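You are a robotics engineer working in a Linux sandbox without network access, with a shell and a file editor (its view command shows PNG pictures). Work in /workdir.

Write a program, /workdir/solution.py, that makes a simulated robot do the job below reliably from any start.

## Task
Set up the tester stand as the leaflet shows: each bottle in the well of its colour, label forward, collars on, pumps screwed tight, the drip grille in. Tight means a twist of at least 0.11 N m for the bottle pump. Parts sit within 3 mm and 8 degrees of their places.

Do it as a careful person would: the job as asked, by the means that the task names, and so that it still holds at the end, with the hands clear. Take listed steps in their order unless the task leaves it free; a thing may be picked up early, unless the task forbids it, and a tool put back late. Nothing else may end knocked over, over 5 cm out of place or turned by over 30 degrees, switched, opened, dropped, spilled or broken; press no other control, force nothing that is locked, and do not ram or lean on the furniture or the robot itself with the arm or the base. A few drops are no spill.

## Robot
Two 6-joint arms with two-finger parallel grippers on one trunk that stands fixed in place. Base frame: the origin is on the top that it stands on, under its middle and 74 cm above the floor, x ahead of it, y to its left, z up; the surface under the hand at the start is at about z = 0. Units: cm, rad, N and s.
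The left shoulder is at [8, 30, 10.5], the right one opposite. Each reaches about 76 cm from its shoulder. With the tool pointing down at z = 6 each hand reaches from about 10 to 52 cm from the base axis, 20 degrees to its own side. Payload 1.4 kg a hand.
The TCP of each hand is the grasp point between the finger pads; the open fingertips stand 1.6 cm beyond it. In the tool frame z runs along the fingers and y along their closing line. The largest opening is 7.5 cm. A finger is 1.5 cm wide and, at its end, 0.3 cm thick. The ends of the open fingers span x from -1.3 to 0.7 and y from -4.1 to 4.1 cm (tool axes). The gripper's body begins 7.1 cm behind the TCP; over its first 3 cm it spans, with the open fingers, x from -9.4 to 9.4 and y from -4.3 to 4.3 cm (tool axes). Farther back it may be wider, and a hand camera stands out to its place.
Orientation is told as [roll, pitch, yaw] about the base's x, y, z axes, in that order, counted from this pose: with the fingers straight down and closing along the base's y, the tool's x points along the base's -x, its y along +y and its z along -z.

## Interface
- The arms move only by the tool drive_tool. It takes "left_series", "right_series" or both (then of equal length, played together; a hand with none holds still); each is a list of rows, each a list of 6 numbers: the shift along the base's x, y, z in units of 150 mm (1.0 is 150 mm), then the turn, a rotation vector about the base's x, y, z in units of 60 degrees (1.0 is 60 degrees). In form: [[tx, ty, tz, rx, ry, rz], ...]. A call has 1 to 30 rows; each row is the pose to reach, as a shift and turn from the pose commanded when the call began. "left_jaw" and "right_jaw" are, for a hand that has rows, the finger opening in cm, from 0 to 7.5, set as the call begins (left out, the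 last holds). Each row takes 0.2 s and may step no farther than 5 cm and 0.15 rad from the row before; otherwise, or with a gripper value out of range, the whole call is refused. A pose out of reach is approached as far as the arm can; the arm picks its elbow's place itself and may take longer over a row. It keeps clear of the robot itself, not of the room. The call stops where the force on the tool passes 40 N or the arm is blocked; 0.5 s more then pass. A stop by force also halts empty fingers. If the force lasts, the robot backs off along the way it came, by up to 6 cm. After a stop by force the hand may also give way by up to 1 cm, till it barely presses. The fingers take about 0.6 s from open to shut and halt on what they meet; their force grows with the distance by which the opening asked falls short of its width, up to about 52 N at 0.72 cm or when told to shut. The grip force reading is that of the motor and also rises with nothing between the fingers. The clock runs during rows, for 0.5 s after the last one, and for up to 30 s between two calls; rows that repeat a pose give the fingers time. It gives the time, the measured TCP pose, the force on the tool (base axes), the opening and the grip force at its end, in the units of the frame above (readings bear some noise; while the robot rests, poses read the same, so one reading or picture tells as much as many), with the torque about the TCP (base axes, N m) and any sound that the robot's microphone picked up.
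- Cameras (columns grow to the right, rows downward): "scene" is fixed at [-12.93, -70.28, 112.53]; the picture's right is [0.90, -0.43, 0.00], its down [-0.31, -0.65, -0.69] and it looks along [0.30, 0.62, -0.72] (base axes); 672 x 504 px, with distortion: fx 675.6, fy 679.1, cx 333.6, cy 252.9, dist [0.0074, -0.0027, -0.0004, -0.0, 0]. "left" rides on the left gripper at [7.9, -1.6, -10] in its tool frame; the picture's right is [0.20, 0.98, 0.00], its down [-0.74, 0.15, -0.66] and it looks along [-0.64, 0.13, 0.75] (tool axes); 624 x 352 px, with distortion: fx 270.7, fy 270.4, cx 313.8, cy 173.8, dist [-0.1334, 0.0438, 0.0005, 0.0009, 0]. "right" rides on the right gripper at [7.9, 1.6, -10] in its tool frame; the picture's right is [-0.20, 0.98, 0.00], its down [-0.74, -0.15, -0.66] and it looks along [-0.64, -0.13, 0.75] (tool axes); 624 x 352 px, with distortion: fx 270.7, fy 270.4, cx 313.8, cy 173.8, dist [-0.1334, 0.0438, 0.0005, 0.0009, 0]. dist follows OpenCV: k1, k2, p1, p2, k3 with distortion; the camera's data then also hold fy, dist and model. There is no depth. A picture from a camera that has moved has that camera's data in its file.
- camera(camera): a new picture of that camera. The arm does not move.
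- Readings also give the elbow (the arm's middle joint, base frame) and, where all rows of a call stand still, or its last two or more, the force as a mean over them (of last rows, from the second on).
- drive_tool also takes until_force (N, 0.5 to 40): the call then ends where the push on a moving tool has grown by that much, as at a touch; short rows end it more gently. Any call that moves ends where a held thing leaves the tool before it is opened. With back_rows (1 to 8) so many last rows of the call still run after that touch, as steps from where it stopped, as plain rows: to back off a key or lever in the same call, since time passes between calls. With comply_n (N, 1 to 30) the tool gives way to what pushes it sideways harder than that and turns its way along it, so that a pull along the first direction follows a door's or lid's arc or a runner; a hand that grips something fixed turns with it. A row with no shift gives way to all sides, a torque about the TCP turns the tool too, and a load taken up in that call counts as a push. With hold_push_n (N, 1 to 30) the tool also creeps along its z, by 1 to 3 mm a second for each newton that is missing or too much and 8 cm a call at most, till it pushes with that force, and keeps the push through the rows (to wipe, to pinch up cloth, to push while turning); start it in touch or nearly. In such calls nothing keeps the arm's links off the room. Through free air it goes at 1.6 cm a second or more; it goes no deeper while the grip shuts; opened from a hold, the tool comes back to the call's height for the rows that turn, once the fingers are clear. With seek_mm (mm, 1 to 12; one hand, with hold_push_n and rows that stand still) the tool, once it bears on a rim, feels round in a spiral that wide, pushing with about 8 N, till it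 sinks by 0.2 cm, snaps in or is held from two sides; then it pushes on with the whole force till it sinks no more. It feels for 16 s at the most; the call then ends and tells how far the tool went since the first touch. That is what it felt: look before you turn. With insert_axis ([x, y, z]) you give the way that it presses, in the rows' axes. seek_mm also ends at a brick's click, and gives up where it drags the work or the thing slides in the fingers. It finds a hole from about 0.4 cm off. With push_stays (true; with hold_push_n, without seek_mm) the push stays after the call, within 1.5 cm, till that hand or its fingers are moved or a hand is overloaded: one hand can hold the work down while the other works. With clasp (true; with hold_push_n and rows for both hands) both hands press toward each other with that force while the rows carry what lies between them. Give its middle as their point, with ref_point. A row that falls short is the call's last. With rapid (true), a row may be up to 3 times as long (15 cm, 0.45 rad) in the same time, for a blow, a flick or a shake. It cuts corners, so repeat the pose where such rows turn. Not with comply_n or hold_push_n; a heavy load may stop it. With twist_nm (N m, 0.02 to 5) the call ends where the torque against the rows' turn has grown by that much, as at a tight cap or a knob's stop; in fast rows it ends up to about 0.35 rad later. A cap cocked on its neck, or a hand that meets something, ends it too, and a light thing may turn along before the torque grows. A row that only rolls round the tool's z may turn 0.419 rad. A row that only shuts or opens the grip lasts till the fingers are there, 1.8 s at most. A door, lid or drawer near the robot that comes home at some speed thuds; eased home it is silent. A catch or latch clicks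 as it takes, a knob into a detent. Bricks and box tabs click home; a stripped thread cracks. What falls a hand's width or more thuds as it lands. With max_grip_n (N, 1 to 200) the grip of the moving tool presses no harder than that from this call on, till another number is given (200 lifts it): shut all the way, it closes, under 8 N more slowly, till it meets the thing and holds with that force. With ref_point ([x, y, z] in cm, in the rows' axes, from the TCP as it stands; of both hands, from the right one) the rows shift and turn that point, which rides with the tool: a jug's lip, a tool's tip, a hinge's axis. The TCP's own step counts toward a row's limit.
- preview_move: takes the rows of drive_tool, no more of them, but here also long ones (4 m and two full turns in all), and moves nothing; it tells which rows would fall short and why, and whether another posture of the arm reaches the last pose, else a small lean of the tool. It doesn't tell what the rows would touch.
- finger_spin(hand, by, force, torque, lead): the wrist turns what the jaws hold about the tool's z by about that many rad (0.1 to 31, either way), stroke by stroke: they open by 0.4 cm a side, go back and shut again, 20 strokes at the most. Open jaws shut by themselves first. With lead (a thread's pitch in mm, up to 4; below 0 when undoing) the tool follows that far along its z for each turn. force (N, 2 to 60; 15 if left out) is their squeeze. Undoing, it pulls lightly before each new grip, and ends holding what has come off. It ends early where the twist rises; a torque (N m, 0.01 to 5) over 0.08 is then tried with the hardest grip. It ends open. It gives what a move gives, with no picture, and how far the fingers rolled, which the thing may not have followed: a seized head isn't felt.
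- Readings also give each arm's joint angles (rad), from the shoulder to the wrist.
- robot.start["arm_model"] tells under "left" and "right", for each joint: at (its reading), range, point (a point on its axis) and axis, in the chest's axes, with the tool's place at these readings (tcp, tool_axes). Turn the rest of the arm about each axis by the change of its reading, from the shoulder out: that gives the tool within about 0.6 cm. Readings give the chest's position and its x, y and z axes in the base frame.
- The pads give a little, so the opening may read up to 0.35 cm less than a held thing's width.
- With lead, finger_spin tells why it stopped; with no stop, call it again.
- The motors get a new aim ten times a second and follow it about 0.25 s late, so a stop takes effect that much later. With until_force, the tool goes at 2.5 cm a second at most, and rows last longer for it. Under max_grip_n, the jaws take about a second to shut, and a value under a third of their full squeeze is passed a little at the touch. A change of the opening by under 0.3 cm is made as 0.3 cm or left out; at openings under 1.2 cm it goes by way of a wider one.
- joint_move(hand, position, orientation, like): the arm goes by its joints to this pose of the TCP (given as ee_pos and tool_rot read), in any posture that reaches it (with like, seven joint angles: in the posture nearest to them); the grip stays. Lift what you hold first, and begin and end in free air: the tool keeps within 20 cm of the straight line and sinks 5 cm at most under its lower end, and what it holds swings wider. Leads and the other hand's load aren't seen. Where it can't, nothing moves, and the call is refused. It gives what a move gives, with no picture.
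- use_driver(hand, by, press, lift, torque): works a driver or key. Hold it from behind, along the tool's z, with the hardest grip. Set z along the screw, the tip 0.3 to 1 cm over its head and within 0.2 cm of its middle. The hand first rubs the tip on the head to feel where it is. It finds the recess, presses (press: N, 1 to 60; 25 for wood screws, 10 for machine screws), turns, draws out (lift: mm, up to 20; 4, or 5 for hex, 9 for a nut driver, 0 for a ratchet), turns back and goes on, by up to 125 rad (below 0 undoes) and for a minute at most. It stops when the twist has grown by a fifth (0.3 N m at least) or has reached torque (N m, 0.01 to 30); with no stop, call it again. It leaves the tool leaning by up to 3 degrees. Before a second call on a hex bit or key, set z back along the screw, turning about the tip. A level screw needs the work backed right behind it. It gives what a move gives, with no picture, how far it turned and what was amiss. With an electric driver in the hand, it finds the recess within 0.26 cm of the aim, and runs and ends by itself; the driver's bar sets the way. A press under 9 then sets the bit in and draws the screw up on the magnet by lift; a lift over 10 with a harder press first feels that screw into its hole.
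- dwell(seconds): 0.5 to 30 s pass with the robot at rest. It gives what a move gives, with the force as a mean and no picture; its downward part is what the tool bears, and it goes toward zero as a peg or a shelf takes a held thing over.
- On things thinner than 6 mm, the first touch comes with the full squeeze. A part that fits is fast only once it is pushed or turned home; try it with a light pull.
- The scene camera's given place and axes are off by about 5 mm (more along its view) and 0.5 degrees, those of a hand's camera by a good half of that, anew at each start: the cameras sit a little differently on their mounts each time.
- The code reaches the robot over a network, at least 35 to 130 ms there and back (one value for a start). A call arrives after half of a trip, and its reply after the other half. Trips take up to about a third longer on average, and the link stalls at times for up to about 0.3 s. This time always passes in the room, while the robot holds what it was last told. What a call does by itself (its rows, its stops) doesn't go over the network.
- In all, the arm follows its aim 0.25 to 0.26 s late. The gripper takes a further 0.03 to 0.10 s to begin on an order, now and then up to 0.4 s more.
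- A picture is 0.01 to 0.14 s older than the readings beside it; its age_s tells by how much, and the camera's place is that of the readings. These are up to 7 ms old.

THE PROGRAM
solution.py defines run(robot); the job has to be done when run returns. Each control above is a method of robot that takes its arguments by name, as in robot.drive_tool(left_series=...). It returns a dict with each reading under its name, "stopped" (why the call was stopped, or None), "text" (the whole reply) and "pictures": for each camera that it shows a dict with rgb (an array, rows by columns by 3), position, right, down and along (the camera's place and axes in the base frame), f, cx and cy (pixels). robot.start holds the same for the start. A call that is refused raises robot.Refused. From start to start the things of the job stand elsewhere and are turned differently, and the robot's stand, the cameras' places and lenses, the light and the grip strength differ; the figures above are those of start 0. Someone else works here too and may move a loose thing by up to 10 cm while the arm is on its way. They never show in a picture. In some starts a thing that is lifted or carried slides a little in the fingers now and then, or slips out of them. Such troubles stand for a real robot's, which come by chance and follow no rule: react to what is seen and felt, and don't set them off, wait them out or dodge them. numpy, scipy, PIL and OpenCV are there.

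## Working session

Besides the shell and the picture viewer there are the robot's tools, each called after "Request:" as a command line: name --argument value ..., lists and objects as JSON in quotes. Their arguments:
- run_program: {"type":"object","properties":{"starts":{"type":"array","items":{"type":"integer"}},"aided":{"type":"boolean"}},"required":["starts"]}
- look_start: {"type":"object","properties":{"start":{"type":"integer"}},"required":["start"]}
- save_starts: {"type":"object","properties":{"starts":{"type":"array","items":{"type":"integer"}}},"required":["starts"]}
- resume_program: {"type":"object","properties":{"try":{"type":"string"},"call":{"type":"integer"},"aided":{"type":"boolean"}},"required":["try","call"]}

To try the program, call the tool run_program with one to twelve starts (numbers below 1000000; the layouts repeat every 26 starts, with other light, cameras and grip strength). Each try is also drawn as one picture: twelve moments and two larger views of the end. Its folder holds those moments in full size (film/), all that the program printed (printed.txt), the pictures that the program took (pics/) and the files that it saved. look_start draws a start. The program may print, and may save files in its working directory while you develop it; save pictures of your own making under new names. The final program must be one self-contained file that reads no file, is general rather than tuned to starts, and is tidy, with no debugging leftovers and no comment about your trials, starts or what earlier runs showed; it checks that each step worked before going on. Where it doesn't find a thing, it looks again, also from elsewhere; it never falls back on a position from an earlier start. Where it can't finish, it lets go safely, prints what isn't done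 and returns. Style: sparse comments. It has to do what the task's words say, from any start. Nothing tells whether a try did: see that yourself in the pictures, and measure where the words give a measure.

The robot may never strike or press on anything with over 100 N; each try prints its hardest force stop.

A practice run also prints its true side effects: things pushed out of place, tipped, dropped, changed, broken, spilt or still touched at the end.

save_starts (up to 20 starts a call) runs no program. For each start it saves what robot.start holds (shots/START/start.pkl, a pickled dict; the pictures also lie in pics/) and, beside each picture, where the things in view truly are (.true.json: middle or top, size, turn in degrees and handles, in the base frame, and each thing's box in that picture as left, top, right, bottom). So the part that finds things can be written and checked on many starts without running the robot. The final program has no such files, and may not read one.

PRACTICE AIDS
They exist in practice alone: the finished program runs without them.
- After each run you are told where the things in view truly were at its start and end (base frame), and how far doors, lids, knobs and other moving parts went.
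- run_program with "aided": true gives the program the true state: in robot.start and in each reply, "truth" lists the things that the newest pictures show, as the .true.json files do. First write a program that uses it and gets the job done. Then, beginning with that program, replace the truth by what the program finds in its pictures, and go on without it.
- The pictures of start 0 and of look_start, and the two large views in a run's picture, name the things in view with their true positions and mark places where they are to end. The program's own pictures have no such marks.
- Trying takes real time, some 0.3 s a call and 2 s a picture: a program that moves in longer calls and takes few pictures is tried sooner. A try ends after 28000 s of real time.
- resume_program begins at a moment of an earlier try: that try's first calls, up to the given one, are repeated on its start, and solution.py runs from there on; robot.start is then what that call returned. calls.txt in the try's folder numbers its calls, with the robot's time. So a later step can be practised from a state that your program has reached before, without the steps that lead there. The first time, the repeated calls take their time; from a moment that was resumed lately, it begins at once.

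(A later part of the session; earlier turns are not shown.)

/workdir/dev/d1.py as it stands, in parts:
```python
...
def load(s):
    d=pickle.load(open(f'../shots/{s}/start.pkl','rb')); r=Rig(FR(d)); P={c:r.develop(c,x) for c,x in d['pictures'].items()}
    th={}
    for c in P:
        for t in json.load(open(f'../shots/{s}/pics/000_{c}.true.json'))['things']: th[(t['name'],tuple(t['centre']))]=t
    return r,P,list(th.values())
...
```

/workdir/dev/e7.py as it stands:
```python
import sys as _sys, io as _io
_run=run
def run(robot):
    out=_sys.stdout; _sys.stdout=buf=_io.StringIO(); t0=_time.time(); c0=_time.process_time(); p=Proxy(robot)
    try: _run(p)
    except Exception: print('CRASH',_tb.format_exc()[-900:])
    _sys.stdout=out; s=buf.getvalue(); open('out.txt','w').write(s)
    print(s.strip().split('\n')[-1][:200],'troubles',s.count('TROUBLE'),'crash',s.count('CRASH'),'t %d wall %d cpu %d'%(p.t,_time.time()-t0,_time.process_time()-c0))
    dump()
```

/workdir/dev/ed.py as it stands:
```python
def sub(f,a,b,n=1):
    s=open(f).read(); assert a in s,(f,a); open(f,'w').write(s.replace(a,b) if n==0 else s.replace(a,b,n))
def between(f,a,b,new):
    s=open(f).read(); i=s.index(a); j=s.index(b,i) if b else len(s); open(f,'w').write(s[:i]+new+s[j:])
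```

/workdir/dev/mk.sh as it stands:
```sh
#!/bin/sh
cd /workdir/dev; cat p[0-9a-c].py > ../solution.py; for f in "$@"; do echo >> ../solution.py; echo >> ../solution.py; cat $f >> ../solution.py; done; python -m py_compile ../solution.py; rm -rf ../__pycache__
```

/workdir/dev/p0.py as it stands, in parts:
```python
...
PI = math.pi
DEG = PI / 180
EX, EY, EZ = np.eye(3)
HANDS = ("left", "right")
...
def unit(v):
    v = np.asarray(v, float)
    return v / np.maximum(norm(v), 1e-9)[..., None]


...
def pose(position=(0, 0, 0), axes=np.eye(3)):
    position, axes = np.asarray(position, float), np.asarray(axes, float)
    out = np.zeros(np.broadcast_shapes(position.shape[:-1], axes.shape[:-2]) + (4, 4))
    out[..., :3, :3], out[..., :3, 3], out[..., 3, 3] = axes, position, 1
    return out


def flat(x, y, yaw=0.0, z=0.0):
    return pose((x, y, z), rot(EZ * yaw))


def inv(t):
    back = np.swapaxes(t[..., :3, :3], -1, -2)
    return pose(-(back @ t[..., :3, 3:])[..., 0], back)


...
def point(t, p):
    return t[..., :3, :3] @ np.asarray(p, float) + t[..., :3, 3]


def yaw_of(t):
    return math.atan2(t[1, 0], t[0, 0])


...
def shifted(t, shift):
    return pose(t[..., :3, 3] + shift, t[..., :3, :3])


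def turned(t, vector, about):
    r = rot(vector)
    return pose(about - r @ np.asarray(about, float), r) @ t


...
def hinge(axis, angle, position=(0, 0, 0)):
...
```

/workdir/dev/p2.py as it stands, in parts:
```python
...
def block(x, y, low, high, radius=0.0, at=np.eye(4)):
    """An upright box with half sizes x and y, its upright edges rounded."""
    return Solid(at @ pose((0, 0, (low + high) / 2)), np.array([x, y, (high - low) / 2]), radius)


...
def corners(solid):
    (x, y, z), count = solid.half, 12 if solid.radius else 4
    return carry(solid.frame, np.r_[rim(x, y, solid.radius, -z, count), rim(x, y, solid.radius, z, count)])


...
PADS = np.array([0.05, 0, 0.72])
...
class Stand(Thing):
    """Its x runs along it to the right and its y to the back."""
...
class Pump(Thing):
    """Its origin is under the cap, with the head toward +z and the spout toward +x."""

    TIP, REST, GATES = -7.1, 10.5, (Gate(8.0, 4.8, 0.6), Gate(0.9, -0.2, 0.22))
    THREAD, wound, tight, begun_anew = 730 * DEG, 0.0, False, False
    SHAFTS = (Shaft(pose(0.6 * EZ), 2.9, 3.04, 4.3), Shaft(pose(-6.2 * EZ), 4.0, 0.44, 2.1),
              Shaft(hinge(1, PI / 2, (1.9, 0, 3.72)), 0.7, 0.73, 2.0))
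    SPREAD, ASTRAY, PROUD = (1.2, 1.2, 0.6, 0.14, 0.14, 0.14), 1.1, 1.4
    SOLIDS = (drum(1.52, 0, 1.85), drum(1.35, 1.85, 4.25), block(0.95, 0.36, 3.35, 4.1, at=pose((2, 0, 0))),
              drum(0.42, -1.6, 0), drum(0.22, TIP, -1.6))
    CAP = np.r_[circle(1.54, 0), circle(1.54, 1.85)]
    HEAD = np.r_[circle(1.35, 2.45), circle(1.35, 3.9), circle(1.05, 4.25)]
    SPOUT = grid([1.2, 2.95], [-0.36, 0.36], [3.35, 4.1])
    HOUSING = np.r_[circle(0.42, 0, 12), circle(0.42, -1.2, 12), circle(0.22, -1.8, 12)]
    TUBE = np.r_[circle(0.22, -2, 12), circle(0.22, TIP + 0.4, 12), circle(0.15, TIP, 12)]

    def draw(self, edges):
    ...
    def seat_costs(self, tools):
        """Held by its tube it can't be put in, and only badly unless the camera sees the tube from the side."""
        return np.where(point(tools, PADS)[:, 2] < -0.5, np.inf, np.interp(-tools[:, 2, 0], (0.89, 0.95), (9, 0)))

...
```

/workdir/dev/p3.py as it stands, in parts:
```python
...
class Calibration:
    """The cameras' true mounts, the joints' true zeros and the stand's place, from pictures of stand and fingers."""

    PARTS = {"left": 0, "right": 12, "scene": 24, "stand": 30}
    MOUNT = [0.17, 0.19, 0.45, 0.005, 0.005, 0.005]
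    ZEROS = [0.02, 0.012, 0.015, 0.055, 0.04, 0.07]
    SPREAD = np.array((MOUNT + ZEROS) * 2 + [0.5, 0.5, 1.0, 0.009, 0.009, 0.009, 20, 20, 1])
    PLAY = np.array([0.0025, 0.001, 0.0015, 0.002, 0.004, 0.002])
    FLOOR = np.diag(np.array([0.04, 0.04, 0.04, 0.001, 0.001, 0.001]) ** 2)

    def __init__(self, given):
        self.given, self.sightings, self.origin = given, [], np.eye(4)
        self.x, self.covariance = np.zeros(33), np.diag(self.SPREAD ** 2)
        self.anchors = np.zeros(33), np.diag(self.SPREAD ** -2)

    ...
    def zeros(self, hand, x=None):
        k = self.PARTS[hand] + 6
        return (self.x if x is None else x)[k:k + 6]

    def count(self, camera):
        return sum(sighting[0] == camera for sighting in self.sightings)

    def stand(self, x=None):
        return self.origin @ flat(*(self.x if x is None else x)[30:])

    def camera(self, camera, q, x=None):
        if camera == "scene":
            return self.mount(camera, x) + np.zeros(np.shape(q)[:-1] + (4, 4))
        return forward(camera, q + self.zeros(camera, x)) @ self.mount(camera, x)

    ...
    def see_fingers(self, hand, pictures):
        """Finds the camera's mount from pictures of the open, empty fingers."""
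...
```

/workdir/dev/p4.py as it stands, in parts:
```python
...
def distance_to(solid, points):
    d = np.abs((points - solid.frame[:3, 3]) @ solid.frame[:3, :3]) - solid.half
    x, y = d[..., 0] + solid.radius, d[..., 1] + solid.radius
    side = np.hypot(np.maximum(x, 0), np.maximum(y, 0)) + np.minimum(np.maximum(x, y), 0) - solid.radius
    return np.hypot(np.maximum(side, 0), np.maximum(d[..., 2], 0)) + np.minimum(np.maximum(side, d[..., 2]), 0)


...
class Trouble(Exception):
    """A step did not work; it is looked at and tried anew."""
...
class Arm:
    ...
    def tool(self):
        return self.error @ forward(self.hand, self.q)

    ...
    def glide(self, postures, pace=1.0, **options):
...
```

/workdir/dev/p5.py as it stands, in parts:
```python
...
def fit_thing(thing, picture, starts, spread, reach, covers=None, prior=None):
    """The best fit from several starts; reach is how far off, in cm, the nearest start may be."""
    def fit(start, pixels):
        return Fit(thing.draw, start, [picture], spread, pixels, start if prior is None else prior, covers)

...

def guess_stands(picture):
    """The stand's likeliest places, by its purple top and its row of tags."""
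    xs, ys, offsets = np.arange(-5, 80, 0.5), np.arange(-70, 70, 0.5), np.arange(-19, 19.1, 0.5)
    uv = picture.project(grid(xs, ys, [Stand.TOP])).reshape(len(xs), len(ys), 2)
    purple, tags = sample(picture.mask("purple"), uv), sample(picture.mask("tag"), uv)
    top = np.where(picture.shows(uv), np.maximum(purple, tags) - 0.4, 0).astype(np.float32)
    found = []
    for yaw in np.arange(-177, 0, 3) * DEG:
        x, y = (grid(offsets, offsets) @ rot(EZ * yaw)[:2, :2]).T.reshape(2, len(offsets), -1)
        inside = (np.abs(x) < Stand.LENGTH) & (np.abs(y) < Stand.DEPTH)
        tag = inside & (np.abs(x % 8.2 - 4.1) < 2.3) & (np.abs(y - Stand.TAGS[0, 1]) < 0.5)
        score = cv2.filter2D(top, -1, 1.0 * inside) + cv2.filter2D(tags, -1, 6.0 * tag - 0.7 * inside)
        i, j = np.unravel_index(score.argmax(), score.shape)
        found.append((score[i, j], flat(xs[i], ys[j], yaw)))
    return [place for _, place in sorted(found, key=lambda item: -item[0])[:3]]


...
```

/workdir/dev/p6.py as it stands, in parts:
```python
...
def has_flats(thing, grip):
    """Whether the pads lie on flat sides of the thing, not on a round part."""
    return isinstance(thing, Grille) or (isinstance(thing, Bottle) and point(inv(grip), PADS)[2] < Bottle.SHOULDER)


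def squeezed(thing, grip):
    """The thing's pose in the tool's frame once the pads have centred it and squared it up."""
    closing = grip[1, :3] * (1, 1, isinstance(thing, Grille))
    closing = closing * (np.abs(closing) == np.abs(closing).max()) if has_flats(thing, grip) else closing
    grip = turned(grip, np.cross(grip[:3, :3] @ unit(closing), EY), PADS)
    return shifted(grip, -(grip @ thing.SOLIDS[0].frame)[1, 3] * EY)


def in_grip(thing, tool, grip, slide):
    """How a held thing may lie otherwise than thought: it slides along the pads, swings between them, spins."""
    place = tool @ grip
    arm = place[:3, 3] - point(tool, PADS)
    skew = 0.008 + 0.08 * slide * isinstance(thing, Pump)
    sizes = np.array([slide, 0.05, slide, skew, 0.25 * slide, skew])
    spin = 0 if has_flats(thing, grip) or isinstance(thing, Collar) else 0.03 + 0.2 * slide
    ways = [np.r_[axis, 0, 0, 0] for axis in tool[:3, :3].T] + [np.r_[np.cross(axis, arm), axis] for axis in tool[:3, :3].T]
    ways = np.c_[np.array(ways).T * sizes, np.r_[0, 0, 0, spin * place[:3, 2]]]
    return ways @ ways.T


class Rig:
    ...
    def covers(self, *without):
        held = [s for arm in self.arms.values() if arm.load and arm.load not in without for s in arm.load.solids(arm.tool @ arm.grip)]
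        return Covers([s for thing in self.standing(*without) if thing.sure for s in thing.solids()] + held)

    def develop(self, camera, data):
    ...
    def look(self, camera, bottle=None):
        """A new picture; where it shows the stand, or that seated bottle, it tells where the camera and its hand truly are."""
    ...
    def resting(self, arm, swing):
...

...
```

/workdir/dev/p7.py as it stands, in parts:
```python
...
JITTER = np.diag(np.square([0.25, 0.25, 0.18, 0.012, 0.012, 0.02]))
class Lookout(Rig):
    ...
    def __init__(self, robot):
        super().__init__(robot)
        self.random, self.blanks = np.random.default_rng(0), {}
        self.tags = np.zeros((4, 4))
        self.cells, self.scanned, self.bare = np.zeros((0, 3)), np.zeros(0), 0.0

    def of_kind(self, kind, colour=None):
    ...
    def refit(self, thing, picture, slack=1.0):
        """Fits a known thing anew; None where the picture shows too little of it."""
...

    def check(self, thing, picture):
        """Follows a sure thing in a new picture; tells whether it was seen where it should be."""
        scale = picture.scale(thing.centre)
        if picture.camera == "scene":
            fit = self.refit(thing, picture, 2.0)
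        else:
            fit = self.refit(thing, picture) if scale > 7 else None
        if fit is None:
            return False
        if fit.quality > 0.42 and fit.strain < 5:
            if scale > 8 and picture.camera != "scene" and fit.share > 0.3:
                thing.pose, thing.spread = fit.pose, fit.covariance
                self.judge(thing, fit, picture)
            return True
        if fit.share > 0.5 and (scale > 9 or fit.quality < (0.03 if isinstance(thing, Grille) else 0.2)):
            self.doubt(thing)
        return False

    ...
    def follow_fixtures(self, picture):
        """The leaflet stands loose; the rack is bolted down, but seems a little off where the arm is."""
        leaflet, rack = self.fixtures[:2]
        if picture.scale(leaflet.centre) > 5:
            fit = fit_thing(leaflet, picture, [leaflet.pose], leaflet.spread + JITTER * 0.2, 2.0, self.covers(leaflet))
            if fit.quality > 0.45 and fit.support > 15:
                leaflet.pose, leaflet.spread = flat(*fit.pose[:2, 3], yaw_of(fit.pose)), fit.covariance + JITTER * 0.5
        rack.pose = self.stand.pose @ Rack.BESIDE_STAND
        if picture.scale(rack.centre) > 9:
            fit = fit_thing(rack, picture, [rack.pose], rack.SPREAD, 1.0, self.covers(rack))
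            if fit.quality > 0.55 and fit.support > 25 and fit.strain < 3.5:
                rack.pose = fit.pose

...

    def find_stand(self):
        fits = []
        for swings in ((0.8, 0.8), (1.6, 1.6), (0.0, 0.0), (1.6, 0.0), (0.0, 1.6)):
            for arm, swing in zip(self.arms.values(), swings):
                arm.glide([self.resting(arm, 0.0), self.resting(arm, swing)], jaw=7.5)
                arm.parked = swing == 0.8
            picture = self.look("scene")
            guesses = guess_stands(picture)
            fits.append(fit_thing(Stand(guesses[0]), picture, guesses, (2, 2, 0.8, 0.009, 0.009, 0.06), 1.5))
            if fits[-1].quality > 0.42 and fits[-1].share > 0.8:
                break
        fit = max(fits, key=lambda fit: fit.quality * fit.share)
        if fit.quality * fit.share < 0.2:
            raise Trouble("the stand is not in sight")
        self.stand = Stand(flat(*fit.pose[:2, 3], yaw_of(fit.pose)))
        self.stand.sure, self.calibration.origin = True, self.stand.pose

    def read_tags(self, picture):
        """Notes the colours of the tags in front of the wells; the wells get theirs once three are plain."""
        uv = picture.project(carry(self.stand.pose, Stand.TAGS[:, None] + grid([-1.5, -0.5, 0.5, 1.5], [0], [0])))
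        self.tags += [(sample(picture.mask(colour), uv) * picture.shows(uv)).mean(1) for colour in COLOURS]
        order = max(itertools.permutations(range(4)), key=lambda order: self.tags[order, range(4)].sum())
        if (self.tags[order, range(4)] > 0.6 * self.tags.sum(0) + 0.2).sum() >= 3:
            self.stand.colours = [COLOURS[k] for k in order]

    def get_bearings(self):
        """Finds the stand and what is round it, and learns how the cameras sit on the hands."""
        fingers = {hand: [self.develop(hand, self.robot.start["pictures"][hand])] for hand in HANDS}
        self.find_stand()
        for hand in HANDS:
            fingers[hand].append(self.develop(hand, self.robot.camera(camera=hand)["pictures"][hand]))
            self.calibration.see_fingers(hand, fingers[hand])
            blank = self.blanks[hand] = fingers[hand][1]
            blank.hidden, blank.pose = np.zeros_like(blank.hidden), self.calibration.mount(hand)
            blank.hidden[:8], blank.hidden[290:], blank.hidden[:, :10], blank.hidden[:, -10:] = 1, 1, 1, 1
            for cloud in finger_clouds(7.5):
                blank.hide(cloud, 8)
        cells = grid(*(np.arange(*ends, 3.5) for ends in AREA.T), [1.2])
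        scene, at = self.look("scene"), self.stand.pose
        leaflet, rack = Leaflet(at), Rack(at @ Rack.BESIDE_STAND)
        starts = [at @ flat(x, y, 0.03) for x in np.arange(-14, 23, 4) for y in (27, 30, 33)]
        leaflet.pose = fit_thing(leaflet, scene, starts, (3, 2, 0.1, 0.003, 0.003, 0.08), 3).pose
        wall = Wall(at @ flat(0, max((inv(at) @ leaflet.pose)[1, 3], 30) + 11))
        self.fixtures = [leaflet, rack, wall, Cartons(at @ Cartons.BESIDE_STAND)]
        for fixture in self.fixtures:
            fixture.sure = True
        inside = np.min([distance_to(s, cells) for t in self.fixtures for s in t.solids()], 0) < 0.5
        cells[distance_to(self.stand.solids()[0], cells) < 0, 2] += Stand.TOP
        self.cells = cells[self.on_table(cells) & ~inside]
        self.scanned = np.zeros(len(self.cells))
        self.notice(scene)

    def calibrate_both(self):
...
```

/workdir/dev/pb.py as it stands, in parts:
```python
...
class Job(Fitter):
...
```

```bash
cd /workdir/dev; mkdir -p bak23; cp p[0-9a-c].py bak23/; cat > /tmp/e.py <<'E'
from ed import *
sub('p3.py',"0.009, 0.009, 0.009, 20, 20, 1])","0.009, 0.009, 0.009, 3, 3, 0.12])")
between('p7.py','    def find_stand(self):','    def read_tags(self, picture):','''    def find_stand(self, pictures):
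        """Goes by the scene camera, with the arms swung out of its view; where the stand stays hidden, by the hands' cameras."""
        fits = []
        for swings in ((0.8, 0.8), (1.6, 1.6), (0.0, 0.0), (1.6, -0.5), (-0.5, 1.6)):
            for arm, swing in sorted(zip(self.arms.values(), swings), key=lambda item: -item[1]):
                arm.glide([self.resting(arm, 0.0)] * (arm.tool[2, 3] < 18) + [self.resting(arm, swing)], jaw=7.5)
                arm.parked = swing == 0.8
            fits.append(spot_stand(self.look("scene")))
            if fits[-1].quality > 0.42 and fits[-1].share > 0.8:
                break
            pictures = pictures + [self.look(hand) for hand, swing in zip(HANDS, swings) if swing <= 0]
        if max(fit.quality * fit.share for fit in fits) < 0.2:
            fits = [fit for fit in map(spot_stand, pictures) if fit.quality > 0.55 and fit.share > 0.25]
        if not fits:
            raise Trouble("the stand is not in sight")
        place = max(fits, key=lambda fit: fit.quality * fit.share).pose
        self.stand = Stand(flat(*place[:2, 3], yaw_of(place)))
        self.stand.sure, self.calibration.origin = True, self.stand.pose

''')
sub('p7.py','''        fingers = {hand: [self.develop(hand, self.robot.start["pictures"][hand])] for hand in HANDS}
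        self.find_stand()
        for hand in HANDS:
            fingers[hand].append(self.develop(hand, self.robot.camera(camera=hand)["pictures"][hand]))
            self.calibration.see_fingers(hand, fingers[hand])
            blank = self.blanks[hand] = fingers[hand][1]
''','''        firsts = [self.develop(hand, self.robot.start["pictures"][hand]) for hand in HANDS]
        self.find_stand(firsts)
        for hand, first in zip(HANDS, firsts):
            blank = self.blanks[hand] = self.develop(hand, self.robot.camera(camera=hand)["pictures"][hand])
            self.calibration.see_fingers(hand, [first, blank])
''')
sub('p7.py','''            fit = self.refit(thing, picture, 2.0)
''','''            fit = self.refit(thing, picture, 2.0) if self.calibration.count("scene") else None
''')
sub('p7.py',"leaflet.spread + JITTER * 0.2, 2.0, self.covers(leaflet))","leaflet.spread + JITTER * 0.2, 1.8 + leaflet.spread[0, 0] / 2, self.covers(leaflet))")
sub('p5.py','''def guess_stands(picture):
    """The stand's likeliest places, by its purple top and its row of tags."""''','''def spot_stand(picture):
    """The stand, fitted at the places that best match its purple top and its row of tags."""''')
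sub('p5.py','''    return [place for _, place in sorted(found, key=lambda item: -item[0])[:3]]
''','''    starts = [place for _, place in sorted(found, key=lambda item: -item[0])[:3]]
    spread = (2, 2, 0.8, 0.009, 0.009, 0.06) if picture.camera == "scene" else (3, 3, 1.5, 0.05, 0.05, 0.08)
    return fit_thing(Stand(starts[0]), picture, starts, spread, 1.5)
''')
between('p6.py','def squeezed(thing, grip):','def in_grip(','''def squeezed(thing, grip):
    """The thing's pose in the tool's frame once the pads have centred the part between them and squared it up."""
    part = min(thing.SOLIDS, key=lambda solid: distance_to(solid, point(inv(grip), PADS))).frame
    axes = (grip @ part)[:3, :3]
    closing = axes[1] * (1, 1, isinstance(thing, Grille))
    closing = closing * (np.abs(closing) == np.abs(closing).max()) if has_flats(thing, grip) else closing
    grip = turned(grip, np.cross(axes @ unit(closing), EY), PADS)
    return shifted(grip, -(grip @ part)[1, 3] * EY)


''')
sub('p2.py',"block(0.95, 0.36, 3.35, 4.1, at=pose((2, 0, 0))),","block(0.375, 0.36, 1.05, 2.95, at=hinge(1, PI / 2, 3.725 * EZ)),")
sub('p2.py','''        """Held by its tube it can't be put in, and only badly unless the camera sees the tube from the side."""
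        return np.where(point(tools, PADS)[:, 2] < -0.5, np.inf, np.interp(-tools[:, 2, 0], (0.89, 0.95), (9, 0)))''','''        """Held by its tube or spout it can't be put in, and only badly unless the camera sees the tube from the side."""
        x, _, z = point(tools, PADS).T
        return np.where((z < -0.5) | (x > 1.4), np.inf, np.interp(-tools[:, 2, 0], (0.89, 0.95), (9, 0)))''')
E
PYTHONPATH=. python /tmp/e.py; grep -n "develop" p*.py; python - <<'E'
from lib import *
p=Pump(np.eye(4)); c=corners(p.SOLIDS[2]); print(c.min(0),c.max(0), len(p.skin))
E
```

```text
p6.py:85:    def develop(self, camera, data):
p6.py:126:        picture, arm = self.develop(camera, self.robot.camera(camera=camera)["pictures"][camera]), self.arms.get(camera)
p7.py:267:        firsts = [self.develop(hand, self.robot.start["pictures"][hand]) for hand in HANDS]
p7.py:270:            blank = self.blanks[hand] = self.develop(hand, self.robot.camera(camera=hand)["pictures"][hand])
[ 1.05 -0.36  3.35] [2.95 0.36 4.1 ] 60
```

```bash
cd /workdir/dev; cat > /tmp/e.py <<'E'
from ed import *
sub('p7.py','''        firsts = [self.develop(hand, self.robot.start["pictures"][hand]) for hand in HANDS]
        self.find_stand(firsts)
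        for hand, first in zip(HANDS, firsts):
''','''        self.find_stand()
        for hand, first in zip(HANDS, self.firsts):
''')
sub('p7.py','''        self.tags = np.zeros((4, 4))
''','''        self.tags = np.zeros((4, 4))
        self.firsts = [self.develop(hand, robot.start["pictures"][hand]) for hand in HANDS]
''')
sub('p7.py','def find_stand(self, pictures):','def find_stand(self):')
sub('p7.py','''        fits = []
        for swings in ((0.8, 0.8), (1.6, 1.6), (0.0, 0.0), (1.6, -0.5), (-0.5, 1.6)):''','''        fits, pictures = [], list(self.firsts)
        for swings in ((0.8, 0.8), (1.6, 1.6), (0.0, 0.0), (1.6, -0.5), (-0.5, 1.6), (0.8, 0.8)):''')
sub('p7.py',"pictures = pictures + [self.look(hand)","pictures += [self.look(hand)")
E
PYTHONPATH=. python /tmp/e.py; ./mk.sh dv.py e7.py
```

```text
(no output)
```

Request:
run_program --starts '[39,47,51,1001,1006,1009,1013,1026]' --aided true

```text
start 39: the program ran to its end; ended at 0 s after 0 calls; force stops 0; side effects: none; picture: runs/028_start39/film.png
truly, at the start (base frame, cm): blue tester bottle middle [15.1, 18.5, 5.7], turned -103.0 degrees; tester collar middle [12.4, 8.6, 0.5], turned 168.0 degrees; orange tester bottle middle [27.2, -5.0, 5.7], turned 94.0 degrees; tester collar middle [41.2, 7.1, 0.5], turned -138.0 degrees; green tester bottle middle [20.9, -0.3, 5.7], turned 174.0 degrees; tester collar middle [46.4, -5.1, 0.5], turned -24.0 degrees; pink tester bottle middle [34.8, 17.0, 5.7], turned -167.0 degrees; tester collar middle [32.4, -34.7, 0.5], turned 123.0 degrees; drip grille middle [15.3, -23.6, 0.7], turned 133.0 degrees; bottle pump middle [37.7, -39.4, 1.5], turned 65.0 degrees; bottle pump middle [54.4, 1.1, 2.2], turned -139.0 degrees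; bottle pump middle [46.9, -30.7, 1.5], turned 25.0 degrees; sealed cotton pads carton middle [29.0, 46.0, 4.5], turned -44.0 degrees; leaflet middle [64.0, 5.3, 13.3], turned -49.0 degrees
truly, at the end (base frame, cm): blue tester bottle middle [15.1, 18.5, 5.7], turned -103.0 degrees; tester collar middle [12.4, 8.6, 0.5], turned 168.0 degrees; orange tester bottle middle [27.2, -5.0, 5.7], turned 94.0 degrees; tester collar middle [41.2, 7.1, 0.5], turned -138.0 degrees; green tester bottle middle [20.9, -0.3, 5.7], turned 174.0 degrees; tester collar middle [46.4, -5.1, 0.5], turned -24.0 degrees; pink tester bottle middle [34.8, 17.0, 5.7], turned -167.0 degrees; tester collar middle [32.4, -34.7, 0.5], turned 123.0 degrees; drip grille middle [15.3, -23.6, 0.7], turned 133.0 degrees; bottle pump middle [37.7, -39.4, 1.5], turned 65.0 degrees; bottle pump middle [54.4, 1.1, 2.2], turned -139.0 degrees; bottle pump middle [46.9, -30.7, 1.5], turned 25.0 degrees; sealed cotton pads carton middle [29.0, 46.0, 4.5], turned -44.0 degrees; leaflet middle [64.0, 5.3, 13.3], turned -49.0 degrees
TypeError: can't multiply sequence by non-int of type 'numpy.bool' troubles 0 crash 1 t 0 wall 0 cpu 0

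start 47: the program ran to its end; ended at 0 s after 0 calls; force stops 0; side effects: none; picture: runs/028_start47/film.png
truly, at the start (base frame, cm): blue tester bottle middle [34.0, 19.4, 5.7], turned -35.0 degrees; tester collar middle [25.5, -25.9, 0.5], turned -37.0 degrees; orange tester bottle middle [45.9, -6.5, 5.7], turned -145.0 degrees; tester collar middle [47.5, 15.0, 0.5], turned -114.0 degrees; green tester bottle middle [46.4, 2.8, 5.7], turned -132.0 degrees; tester collar middle [8.6, -9.9, 0.5], turned 86.0 degrees; pink tester bottle middle [43.5, 22.3, 5.7], turned -161.0 degrees; tester collar middle [40.9, -29.0, 0.5], turned -64.0 degrees; drip grille middle [24.5, 28.5, 0.7], turned -93.0 degrees; bottle pump middle [42.8, 2.8, 2.3], turned -22.0 degrees; bottle pump middle [48.2, -34.0, 1.5], turned -39.0 degrees; bottle pump middle [26.1, -27.2, 4.0], turned -171.0 degrees; bottle pump middle [20.9, -20.8, 1.5], turned -149.0 degrees; leaflet middle [64.0, -11.6, 13.3], turned -87.0 degrees; sealed cotton pads carton middle [68.0, 47.0, 4.5], turned -89.0 degrees
truly, at the end (base frame, cm): blue tester bottle middle [34.0, 19.4, 5.7], turned -35.0 degrees; tester collar middle [25.5, -25.9, 0.5], turned -37.0 degrees; orange tester bottle middle [45.9, -6.5, 5.7], turned -145.0 degrees; tester collar middle [47.5, 15.0, 0.5], turned -114.0 degrees; green tester bottle middle [46.4, 2.8, 5.7], turned -132.0 degrees; tester collar middle [8.6, -9.9, 0.5], turned 86.0 degrees; pink tester bottle middle [43.5, 22.3, 5.7], turned -161.0 degrees; tester collar middle [40.9, -29.0, 0.5], turned -64.0 degrees; drip grille middle [24.5, 28.5, 0.7], turned -93.0 degrees; bottle pump middle [42.8, 2.8, 2.3], turned -22.0 degrees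; bottle pump middle [48.2, -34.0, 1.5], turned -39.0 degrees; bottle pump middle [26.1, -27.2, 4.0], turned -171.0 degrees; bottle pump middle [20.9, -20.8, 1.5], turned -149.0 degrees; leaflet middle [64.0, -11.6, 13.3], turned -87.0 degrees; sealed cotton pads carton middle [68.0, 47.0, 4.5], turned -89.0 degrees
TypeError: can't multiply sequence by non-int of type 'numpy.bool' troubles 0 crash 1 t 0 wall 0 cpu 0

start 51: the program ran to its end; ended at 0 s after 0 calls; force stops 0; side effects: none; picture: runs/028_start51/film.png
truly, at the start (base frame, cm): blue tester bottle middle [38.1, 55.3, 5.7], turned -176.0 degrees; orange tester bottle middle [54.9, 50.4, 5.7], turned 167.0 degrees; tester collar middle [47.3, 36.2, 0.5], turned 162.0 degrees; green tester bottle middle [37.2, 62.3, 5.7], turned 148.0 degrees; tester collar middle [18.5, -5.0, 0.5], turned -103.0 degrees; pink tester bottle middle [48.1, 18.1, 5.7], turned 157.0 degrees; tester collar middle [20.8, 16.6, 0.5], turned -60.0 degrees; drip grille middle [11.6, 54.5, 0.7], turned 66.0 degrees; bottle pump middle [38.7, -1.4, 2.2], turned 31.0 degrees; bottle pump middle [21.9, 14.7, 1.5], turned 18.0 degrees; bottle pump middle [24.3, 7.8, 1.5], turned 38.0 degrees; bottle pump middle [27.1, -22.6, 1.5], turned -147.0 degrees; leaflet middle [63.9, 17.8, 13.3], turned -93.0 degrees
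truly, at the end (base frame, cm): blue tester bottle middle [38.1, 55.3, 5.7], turned -176.0 degrees; orange tester bottle middle [54.9, 50.4, 5.7], turned 167.0 degrees; tester collar middle [47.3, 36.2, 0.5], turned 162.0 degrees; green tester bottle middle [37.2, 62.3, 5.7], turned 148.0 degrees; tester collar middle [18.5, -5.0, 0.5], turned -103.0 degrees; pink tester bottle middle [48.1, 18.1, 5.7], turned 157.0 degrees; tester collar middle [20.8, 16.6, 0.5], turned -60.0 degrees; drip grille middle [11.6, 54.5, 0.7], turned 66.0 degrees; bottle pump middle [38.7, -1.4, 2.2], turned 31.0 degrees; bottle pump middle [21.9, 14.7, 1.5], turned 18.0 degrees; bottle pump middle [24.3, 7.8, 1.5], turned 38.0 degrees; bottle pump middle [27.1, -22.6, 1.5], turned -147.0 degrees; leaflet middle [63.9, 17.8, 13.3], turned -93.0 degrees
TypeError: can't multiply sequence by non-int of type 'numpy.bool' troubles 0 crash 1 t 0 wall 0 cpu 0

start 1001: the program ran to its end; ended at 0 s after 0 calls; force stops 0; side effects: none; picture: runs/028_start1001/film.png
truly, at the start (base frame, cm): blue tester bottle middle [15.1, 18.5, 5.7], turned -103.0 degrees; tester collar middle [12.4, 8.6, 0.5], turned 168.0 degrees; orange tester bottle middle [27.2, -5.0, 5.7], turned 94.0 degrees; tester collar middle [41.2, 7.1, 0.5], turned -138.0 degrees; green tester bottle middle [20.9, -0.3, 5.7], turned 174.0 degrees; tester collar middle [46.4, -5.1, 0.5], turned -24.0 degrees; pink tester bottle middle [34.8, 17.0, 5.7], turned -167.0 degrees; tester collar middle [32.4, -34.7, 0.5], turned 123.0 degrees; drip grille middle [15.3, -23.6, 0.7], turned 133.0 degrees; bottle pump middle [37.7, -39.4, 1.5], turned 65.0 degrees; bottle pump middle [54.4, 1.1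, 2.2], turned -139.0 degrees; bottle pump middle [46.9, -30.7, 1.5], turned 25.0 degrees; sealed cotton pads carton middle [29.0, 46.0, 4.5], turned -44.0 degrees; leaflet middle [64.0, 5.3, 13.3], turned -49.0 degrees
truly, at the end (base frame, cm): blue tester bottle middle [15.1, 18.5, 5.7], turned -103.0 degrees; tester collar middle [12.4, 8.6, 0.5], turned 168.0 degrees; orange tester bottle middle [27.2, -5.0, 5.7], turned 94.0 degrees; tester collar middle [41.2, 7.1, 0.5], turned -138.0 degrees; green tester bottle middle [20.9, -0.3, 5.7], turned 174.0 degrees; tester collar middle [46.4, -5.1, 0.5], turned -24.0 degrees; pink tester bottle middle [34.8, 17.0, 5.7], turned -167.0 degrees; tester collar middle [32.4, -34.7, 0.5], turned 123.0 degrees; drip grille middle [15.3, -23.6, 0.7], turned 133.0 degrees; bottle pump middle [37.7, -39.4, 1.5], turned 65.0 degrees; bottle pump middle [54.4, 1.1, 2.2], turned -139.0 degrees; bottle pump middle [46.9, -30.7, 1.5], turned 25.0 degrees; sealed cotton pads carton middle [29.0, 46.0, 4.5], turned -44.0 degrees; leaflet middle [64.0, 5.3, 13.3], turned -49.0 degrees
TypeError: can't multiply sequence by non-int of type 'numpy.bool' troubles 0 crash 1 t 0 wall 0 cpu 0

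start 1006: the program ran to its end; ended at 0 s after 0 calls; force stops 0; side effects: none; picture: runs/028_start1006/film.png
truly, at the start (base frame, cm): blue tester bottle middle [49.0, 32.6, 5.7], turned -17.0 degrees; tester collar middle [19.8, 27.5, 0.5], turned -150.0 degrees; orange tester bottle middle [46.8, 62.6, 5.7], turned 145.0 degrees; tester collar middle [21.8, 42.5, 0.5], turned 40.0 degrees; green tester bottle middle [47.2, 44.9, 5.7], turned 48.0 degrees; tester collar middle [39.1, 1.1, 0.5], turned 53.0 degrees; pink tester bottle middle [32.2, 63.8, 5.7], turned 115.0 degrees; tester collar middle [50.8, -3.9, 0.5], turned -154.0 degrees; drip grille middle [16.2, 58.4, 0.7], turned 140.0 degrees; bottle pump middle [22.3, 14.2, 1.5], turned 153.0 degrees; bottle pump middle [50.0, 14.2, 1.6], turned -4.0 degrees; bottle pump middle [47.5, -3.5, 1.5], turned -8.0 degrees
truly, at the end (base frame, cm): blue tester bottle middle [49.0, 32.6, 5.7], turned -17.0 degrees; tester collar middle [19.8, 27.5, 0.5], turned -150.0 degrees; orange tester bottle middle [46.8, 62.6, 5.7], turned 145.0 degrees; tester collar middle [21.8, 42.5, 0.5], turned 40.0 degrees; green tester bottle middle [47.2, 44.9, 5.7], turned 48.0 degrees; tester collar middle [39.1, 1.1, 0.5], turned 53.0 degrees; pink tester bottle middle [32.2, 63.8, 5.7], turned 115.0 degrees; tester collar middle [50.8, -3.9, 0.5], turned -154.0 degrees; drip grille middle [16.2, 58.4, 0.7], turned 140.0 degrees; bottle pump middle [22.3, 14.2, 1.5], turned 153.0 degrees; bottle pump middle [50.0, 14.2, 1.6], turned -4.0 degrees; bottle pump middle [47.5, -3.5, 1.5], turned -8.0 degrees
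TypeError: can't multiply sequence by non-int of type 'numpy.bool' troubles 0 crash 1 t 0 wall 0 cpu 0

start 1009: the program ran to its end; ended at 0 s after 0 calls; force stops 0; side effects: none; picture: runs/028_start1009/film.png
truly, at the start (base frame, cm): blue tester bottle middle [34.0, 19.4, 5.7], turned -35.0 degrees; tester collar middle [25.5, -25.9, 0.5], turned -37.0 degrees; orange tester bottle middle [45.9, -6.5, 5.7], turned -145.0 degrees; tester collar middle [47.5, 15.0, 0.5], turned -114.0 degrees; green tester bottle middle [46.4, 2.8, 5.7], turned -132.0 degrees; tester collar middle [8.6, -9.9, 0.5], turned 86.0 degrees; pink tester bottle middle [43.5, 22.3, 5.7], turned -161.0 degrees; tester collar middle [40.9, -29.0, 0.5], turned -64.0 degrees; drip grille middle [24.5, 28.5, 0.7], turned -93.0 degrees; bottle pump middle [42.8, 2.8, 2.3], turned -22.0 degrees; bottle pump middle [48.2, -34.0, 1.5], turned -39.0 degrees; bottle pump middle [26.1, -27.2, 4.0], turned -171.0 degrees; bottle pump middle [20.9, -20.8, 1.5], turned -149.0 degrees; leaflet middle [64.0, -11.6, 13.3], turned -87.0 degrees; sealed cotton pads carton middle [68.0, 47.0, 4.5], turned -89.0 degrees
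truly, at the end (base frame, cm): blue tester bottle middle [34.0, 19.4, 5.7], turned -35.0 degrees; tester collar middle [25.5, -25.9, 0.5], turned -37.0 degrees; orange tester bottle middle [45.9, -6.5, 5.7], turned -145.0 degrees; tester collar middle [47.5, 15.0, 0.5], turned -114.0 degrees; green tester bottle middle [46.4, 2.8, 5.7], turned -132.0 degrees; tester collar middle [8.6, -9.9, 0.5], turned 86.0 degrees; pink tester bottle middle [43.5, 22.3, 5.7], turned -161.0 degrees; tester collar middle [40.9, -29.0, 0.5], turned -64.0 degrees; drip grille middle [24.5, 28.5, 0.7], turned -93.0 degrees; bottle pump middle [42.8, 2.8, 2.3], turned -22.0 degrees; bottle pump middle [48.2, -34.0, 1.5], turned -39.0 degrees; bottle pump middle [26.1, -27.2, 4.0], turned -171.0 degrees; bottle pump middle [20.9, -20.8, 1.5], turned -149.0 degrees; leaflet middle [64.0, -11.6, 13.3], turned -87.0 degrees; sealed cotton pads carton middle [68.0, 47.0, 4.5], turned -89.0 degrees
TypeError: can't multiply sequence by non-int of type 'numpy.bool' troubles 0 crash 1 t 0 wall 0 cpu 0

start 1013: the program ran to its end; ended at 0 s after 0 calls; force stops 0; side effects: none; picture: runs/028_start1013/film.png
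truly, at the start (base frame, cm): blue tester bottle middle [38.1, 55.3, 5.7], turned -176.0 degrees; orange tester bottle middle [54.9, 50.4, 5.7], turned 167.0 degrees; tester collar middle [47.3, 36.2, 0.5], turned 162.0 degrees; green tester bottle middle [37.2, 62.3, 5.7], turned 148.0 degrees; tester collar middle [18.5, -5.0, 0.5], turned -103.0 degrees; pink tester bottle middle [48.1, 18.1, 5.7], turned 157.0 degrees; tester collar middle [20.8, 16.6, 0.5], turned -60.0 degrees; drip grille middle [11.6, 54.5, 0.7], turned 66.0 degrees; bottle pump middle [38.7, -1.4, 2.2], turned 31.0 degrees; bottle pump middle [21.9, 14.7, 1.5], turned 18.0 degrees; bottle pump middle [24.3, 7.8, 1.5], turned 38.0 degrees; bottle pump middle [27.1, -22.6, 1.5], turned -147.0 degrees; leaflet middle [63.9, 17.8, 13.3], turned -93.0 degrees
truly, at the end (base frame, cm): blue tester bottle middle [38.1, 55.3, 5.7], turned -176.0 degrees; orange tester bottle middle [54.9, 50.4, 5.7], turned 167.0 degrees; tester collar middle [47.3, 36.2, 0.5], turned 162.0 degrees; green tester bottle middle [37.2, 62.3, 5.7], turned 148.0 degrees; tester collar middle [18.5, -5.0, 0.5], turned -103.0 degrees; pink tester bottle middle [48.1, 18.1, 5.7], turned 157.0 degrees; tester collar middle [20.8, 16.6, 0.5], turned -60.0 degrees; drip grille middle [11.6, 54.5, 0.7], turned 66.0 degrees; bottle pump middle [38.7, -1.4, 2.2], turned 31.0 degrees; bottle pump middle [21.9, 14.7, 1.5], turned 18.0 degrees; bottle pump middle [24.3, 7.8, 1.5], turned 38.0 degrees; bottle pump middle [27.1, -22.6, 1.5], turned -147.0 degrees; leaflet middle [63.9, 17.8, 13.3], turned -93.0 degrees
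TypeError: can't multiply sequence by non-int of type 'numpy.bool' troubles 0 crash 1 t 0 wall 0 cpu 0

start 1026: the program ran to its end; ended at 0 s after 0 calls; force stops 0; side effects: none; picture: runs/028_start1026/film.png
truly, at the start (base frame, cm): blue tester bottle middle [26.3, 9.1, 5.7], turned 9.0 degrees; tester collar middle [46.7, -5.6, 0.5], turned -132.0 degrees; orange tester bottle middle [34.1, 16.1, 5.7], turned -2.0 degrees; green tester bottle middle [43.9, 13.7, 5.7], turned -153.0 degrees; tester collar middle [12.8, -52.6, 0.5], turned -56.0 degrees; pink tester bottle middle [14.5, 0.1, 5.7], turned 177.0 degrees; drip grille middle [28.8, 36.7, 0.7], turned 64.0 degrees; bottle pump middle [46.9, -28.5, 1.5], turned 163.0 degrees; bottle pump middle [37.5, -32.5, 1.9], turned 101.0 degrees; bottle pump middle [23.0, -27.1, 1.5], turned 153.0 degrees; bottle pump middle [44.6, -36.3, 1.6], turned -138.0 degrees; leaflet middle [65.9, -22.5, 13.3], turned -89.0 degrees; sealed cotton pads carton middle [68.0, 42.0, 4.5], turned -89.0 degrees
truly, at the end (base frame, cm): blue tester bottle middle [26.3, 9.1, 5.7], turned 9.0 degrees; tester collar middle [46.7, -5.6, 0.5], turned -132.0 degrees; orange tester bottle middle [34.1, 16.1, 5.7], turned -2.0 degrees; green tester bottle middle [43.9, 13.7, 5.7], turned -153.0 degrees; tester collar middle [12.8, -52.6, 0.5], turned -56.0 degrees; pink tester bottle middle [14.5, 0.1, 5.7], turned 177.0 degrees; drip grille middle [28.8, 36.7, 0.7], turned 64.0 degrees; bottle pump middle [46.9, -28.5, 1.5], turned 163.0 degrees; bottle pump middle [37.5, -32.5, 1.9], turned 101.0 degrees; bottle pump middle [23.0, -27.1, 1.5], turned 153.0 degrees; bottle pump middle [44.6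, -36.3, 1.6], turned -138.0 degrees; leaflet middle [65.9, -22.5, 13.3], turned -89.0 degrees; sealed cotton pads carton middle [68.0, 42.0, 4.5], turned -89.0 degrees
TypeError: can't multiply sequence by non-int of type 'numpy.bool' troubles 0 crash 1 t 0 wall 0 cpu 0
```

```bash
cd /workdir/dev; cat > /tmp/e.py <<'E'
from ed import *
sub('p7.py','''        fits, pictures = [], list(self.firsts)
''','''        fits, pictures = [], list(self.firsts)
        for arm in self.arms.values():
            arm.glide([self.resting(arm, 0.0)], jaw=7.5)
''')
sub('p7.py',"arm.glide([self.resting(arm, 0.0)] * (arm.tool[2, 3] < 18) + [self.resting(arm, swing)], jaw=7.5)","arm.glide([self.resting(arm, swing)])")
E
PYTHONPATH=. python /tmp/e.py; ./mk.sh dv.py e7.py; cat > smoke.py <<'E'
from lib import *
import sys,traceback
class Ref(Exception): pass
class R:
    Refused=Ref
    def __init__(s,st): s.start=st; s.n=0
    def drive_tool(s,**k):
        s.n+=1
        if s.n>int(sys.argv[2]): raise SystemExit('enough')
        return dict(s.start,stopped=None)
    def camera(s,camera): return dict(s.start,stopped=None)
st=pickle.load(open(f'../shots/{sys.argv[1]}/start.pkl','rb'))
j=Job(R(st)); j.get_bearings(); print(j.stand.pose[:3,3],yaw_of(j.stand.pose)/DEG,j.fixtures[0].pose[:3,3],[(str(t),t.sure) for t in j.things])
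j.calibrate_both()
E
python smoke.py 39 22
```

```text
[ 43.607 -16.566   0.   ] -46.932988172651186 [63.964  5.624  0.406] [('blue bottle', np.False_), ('pink bottle', np.False_), ('collar', np.False_), ('collar', np.False_), ('collar', np.False_), ('pump', False), ('grille', np.False_)]enough
```

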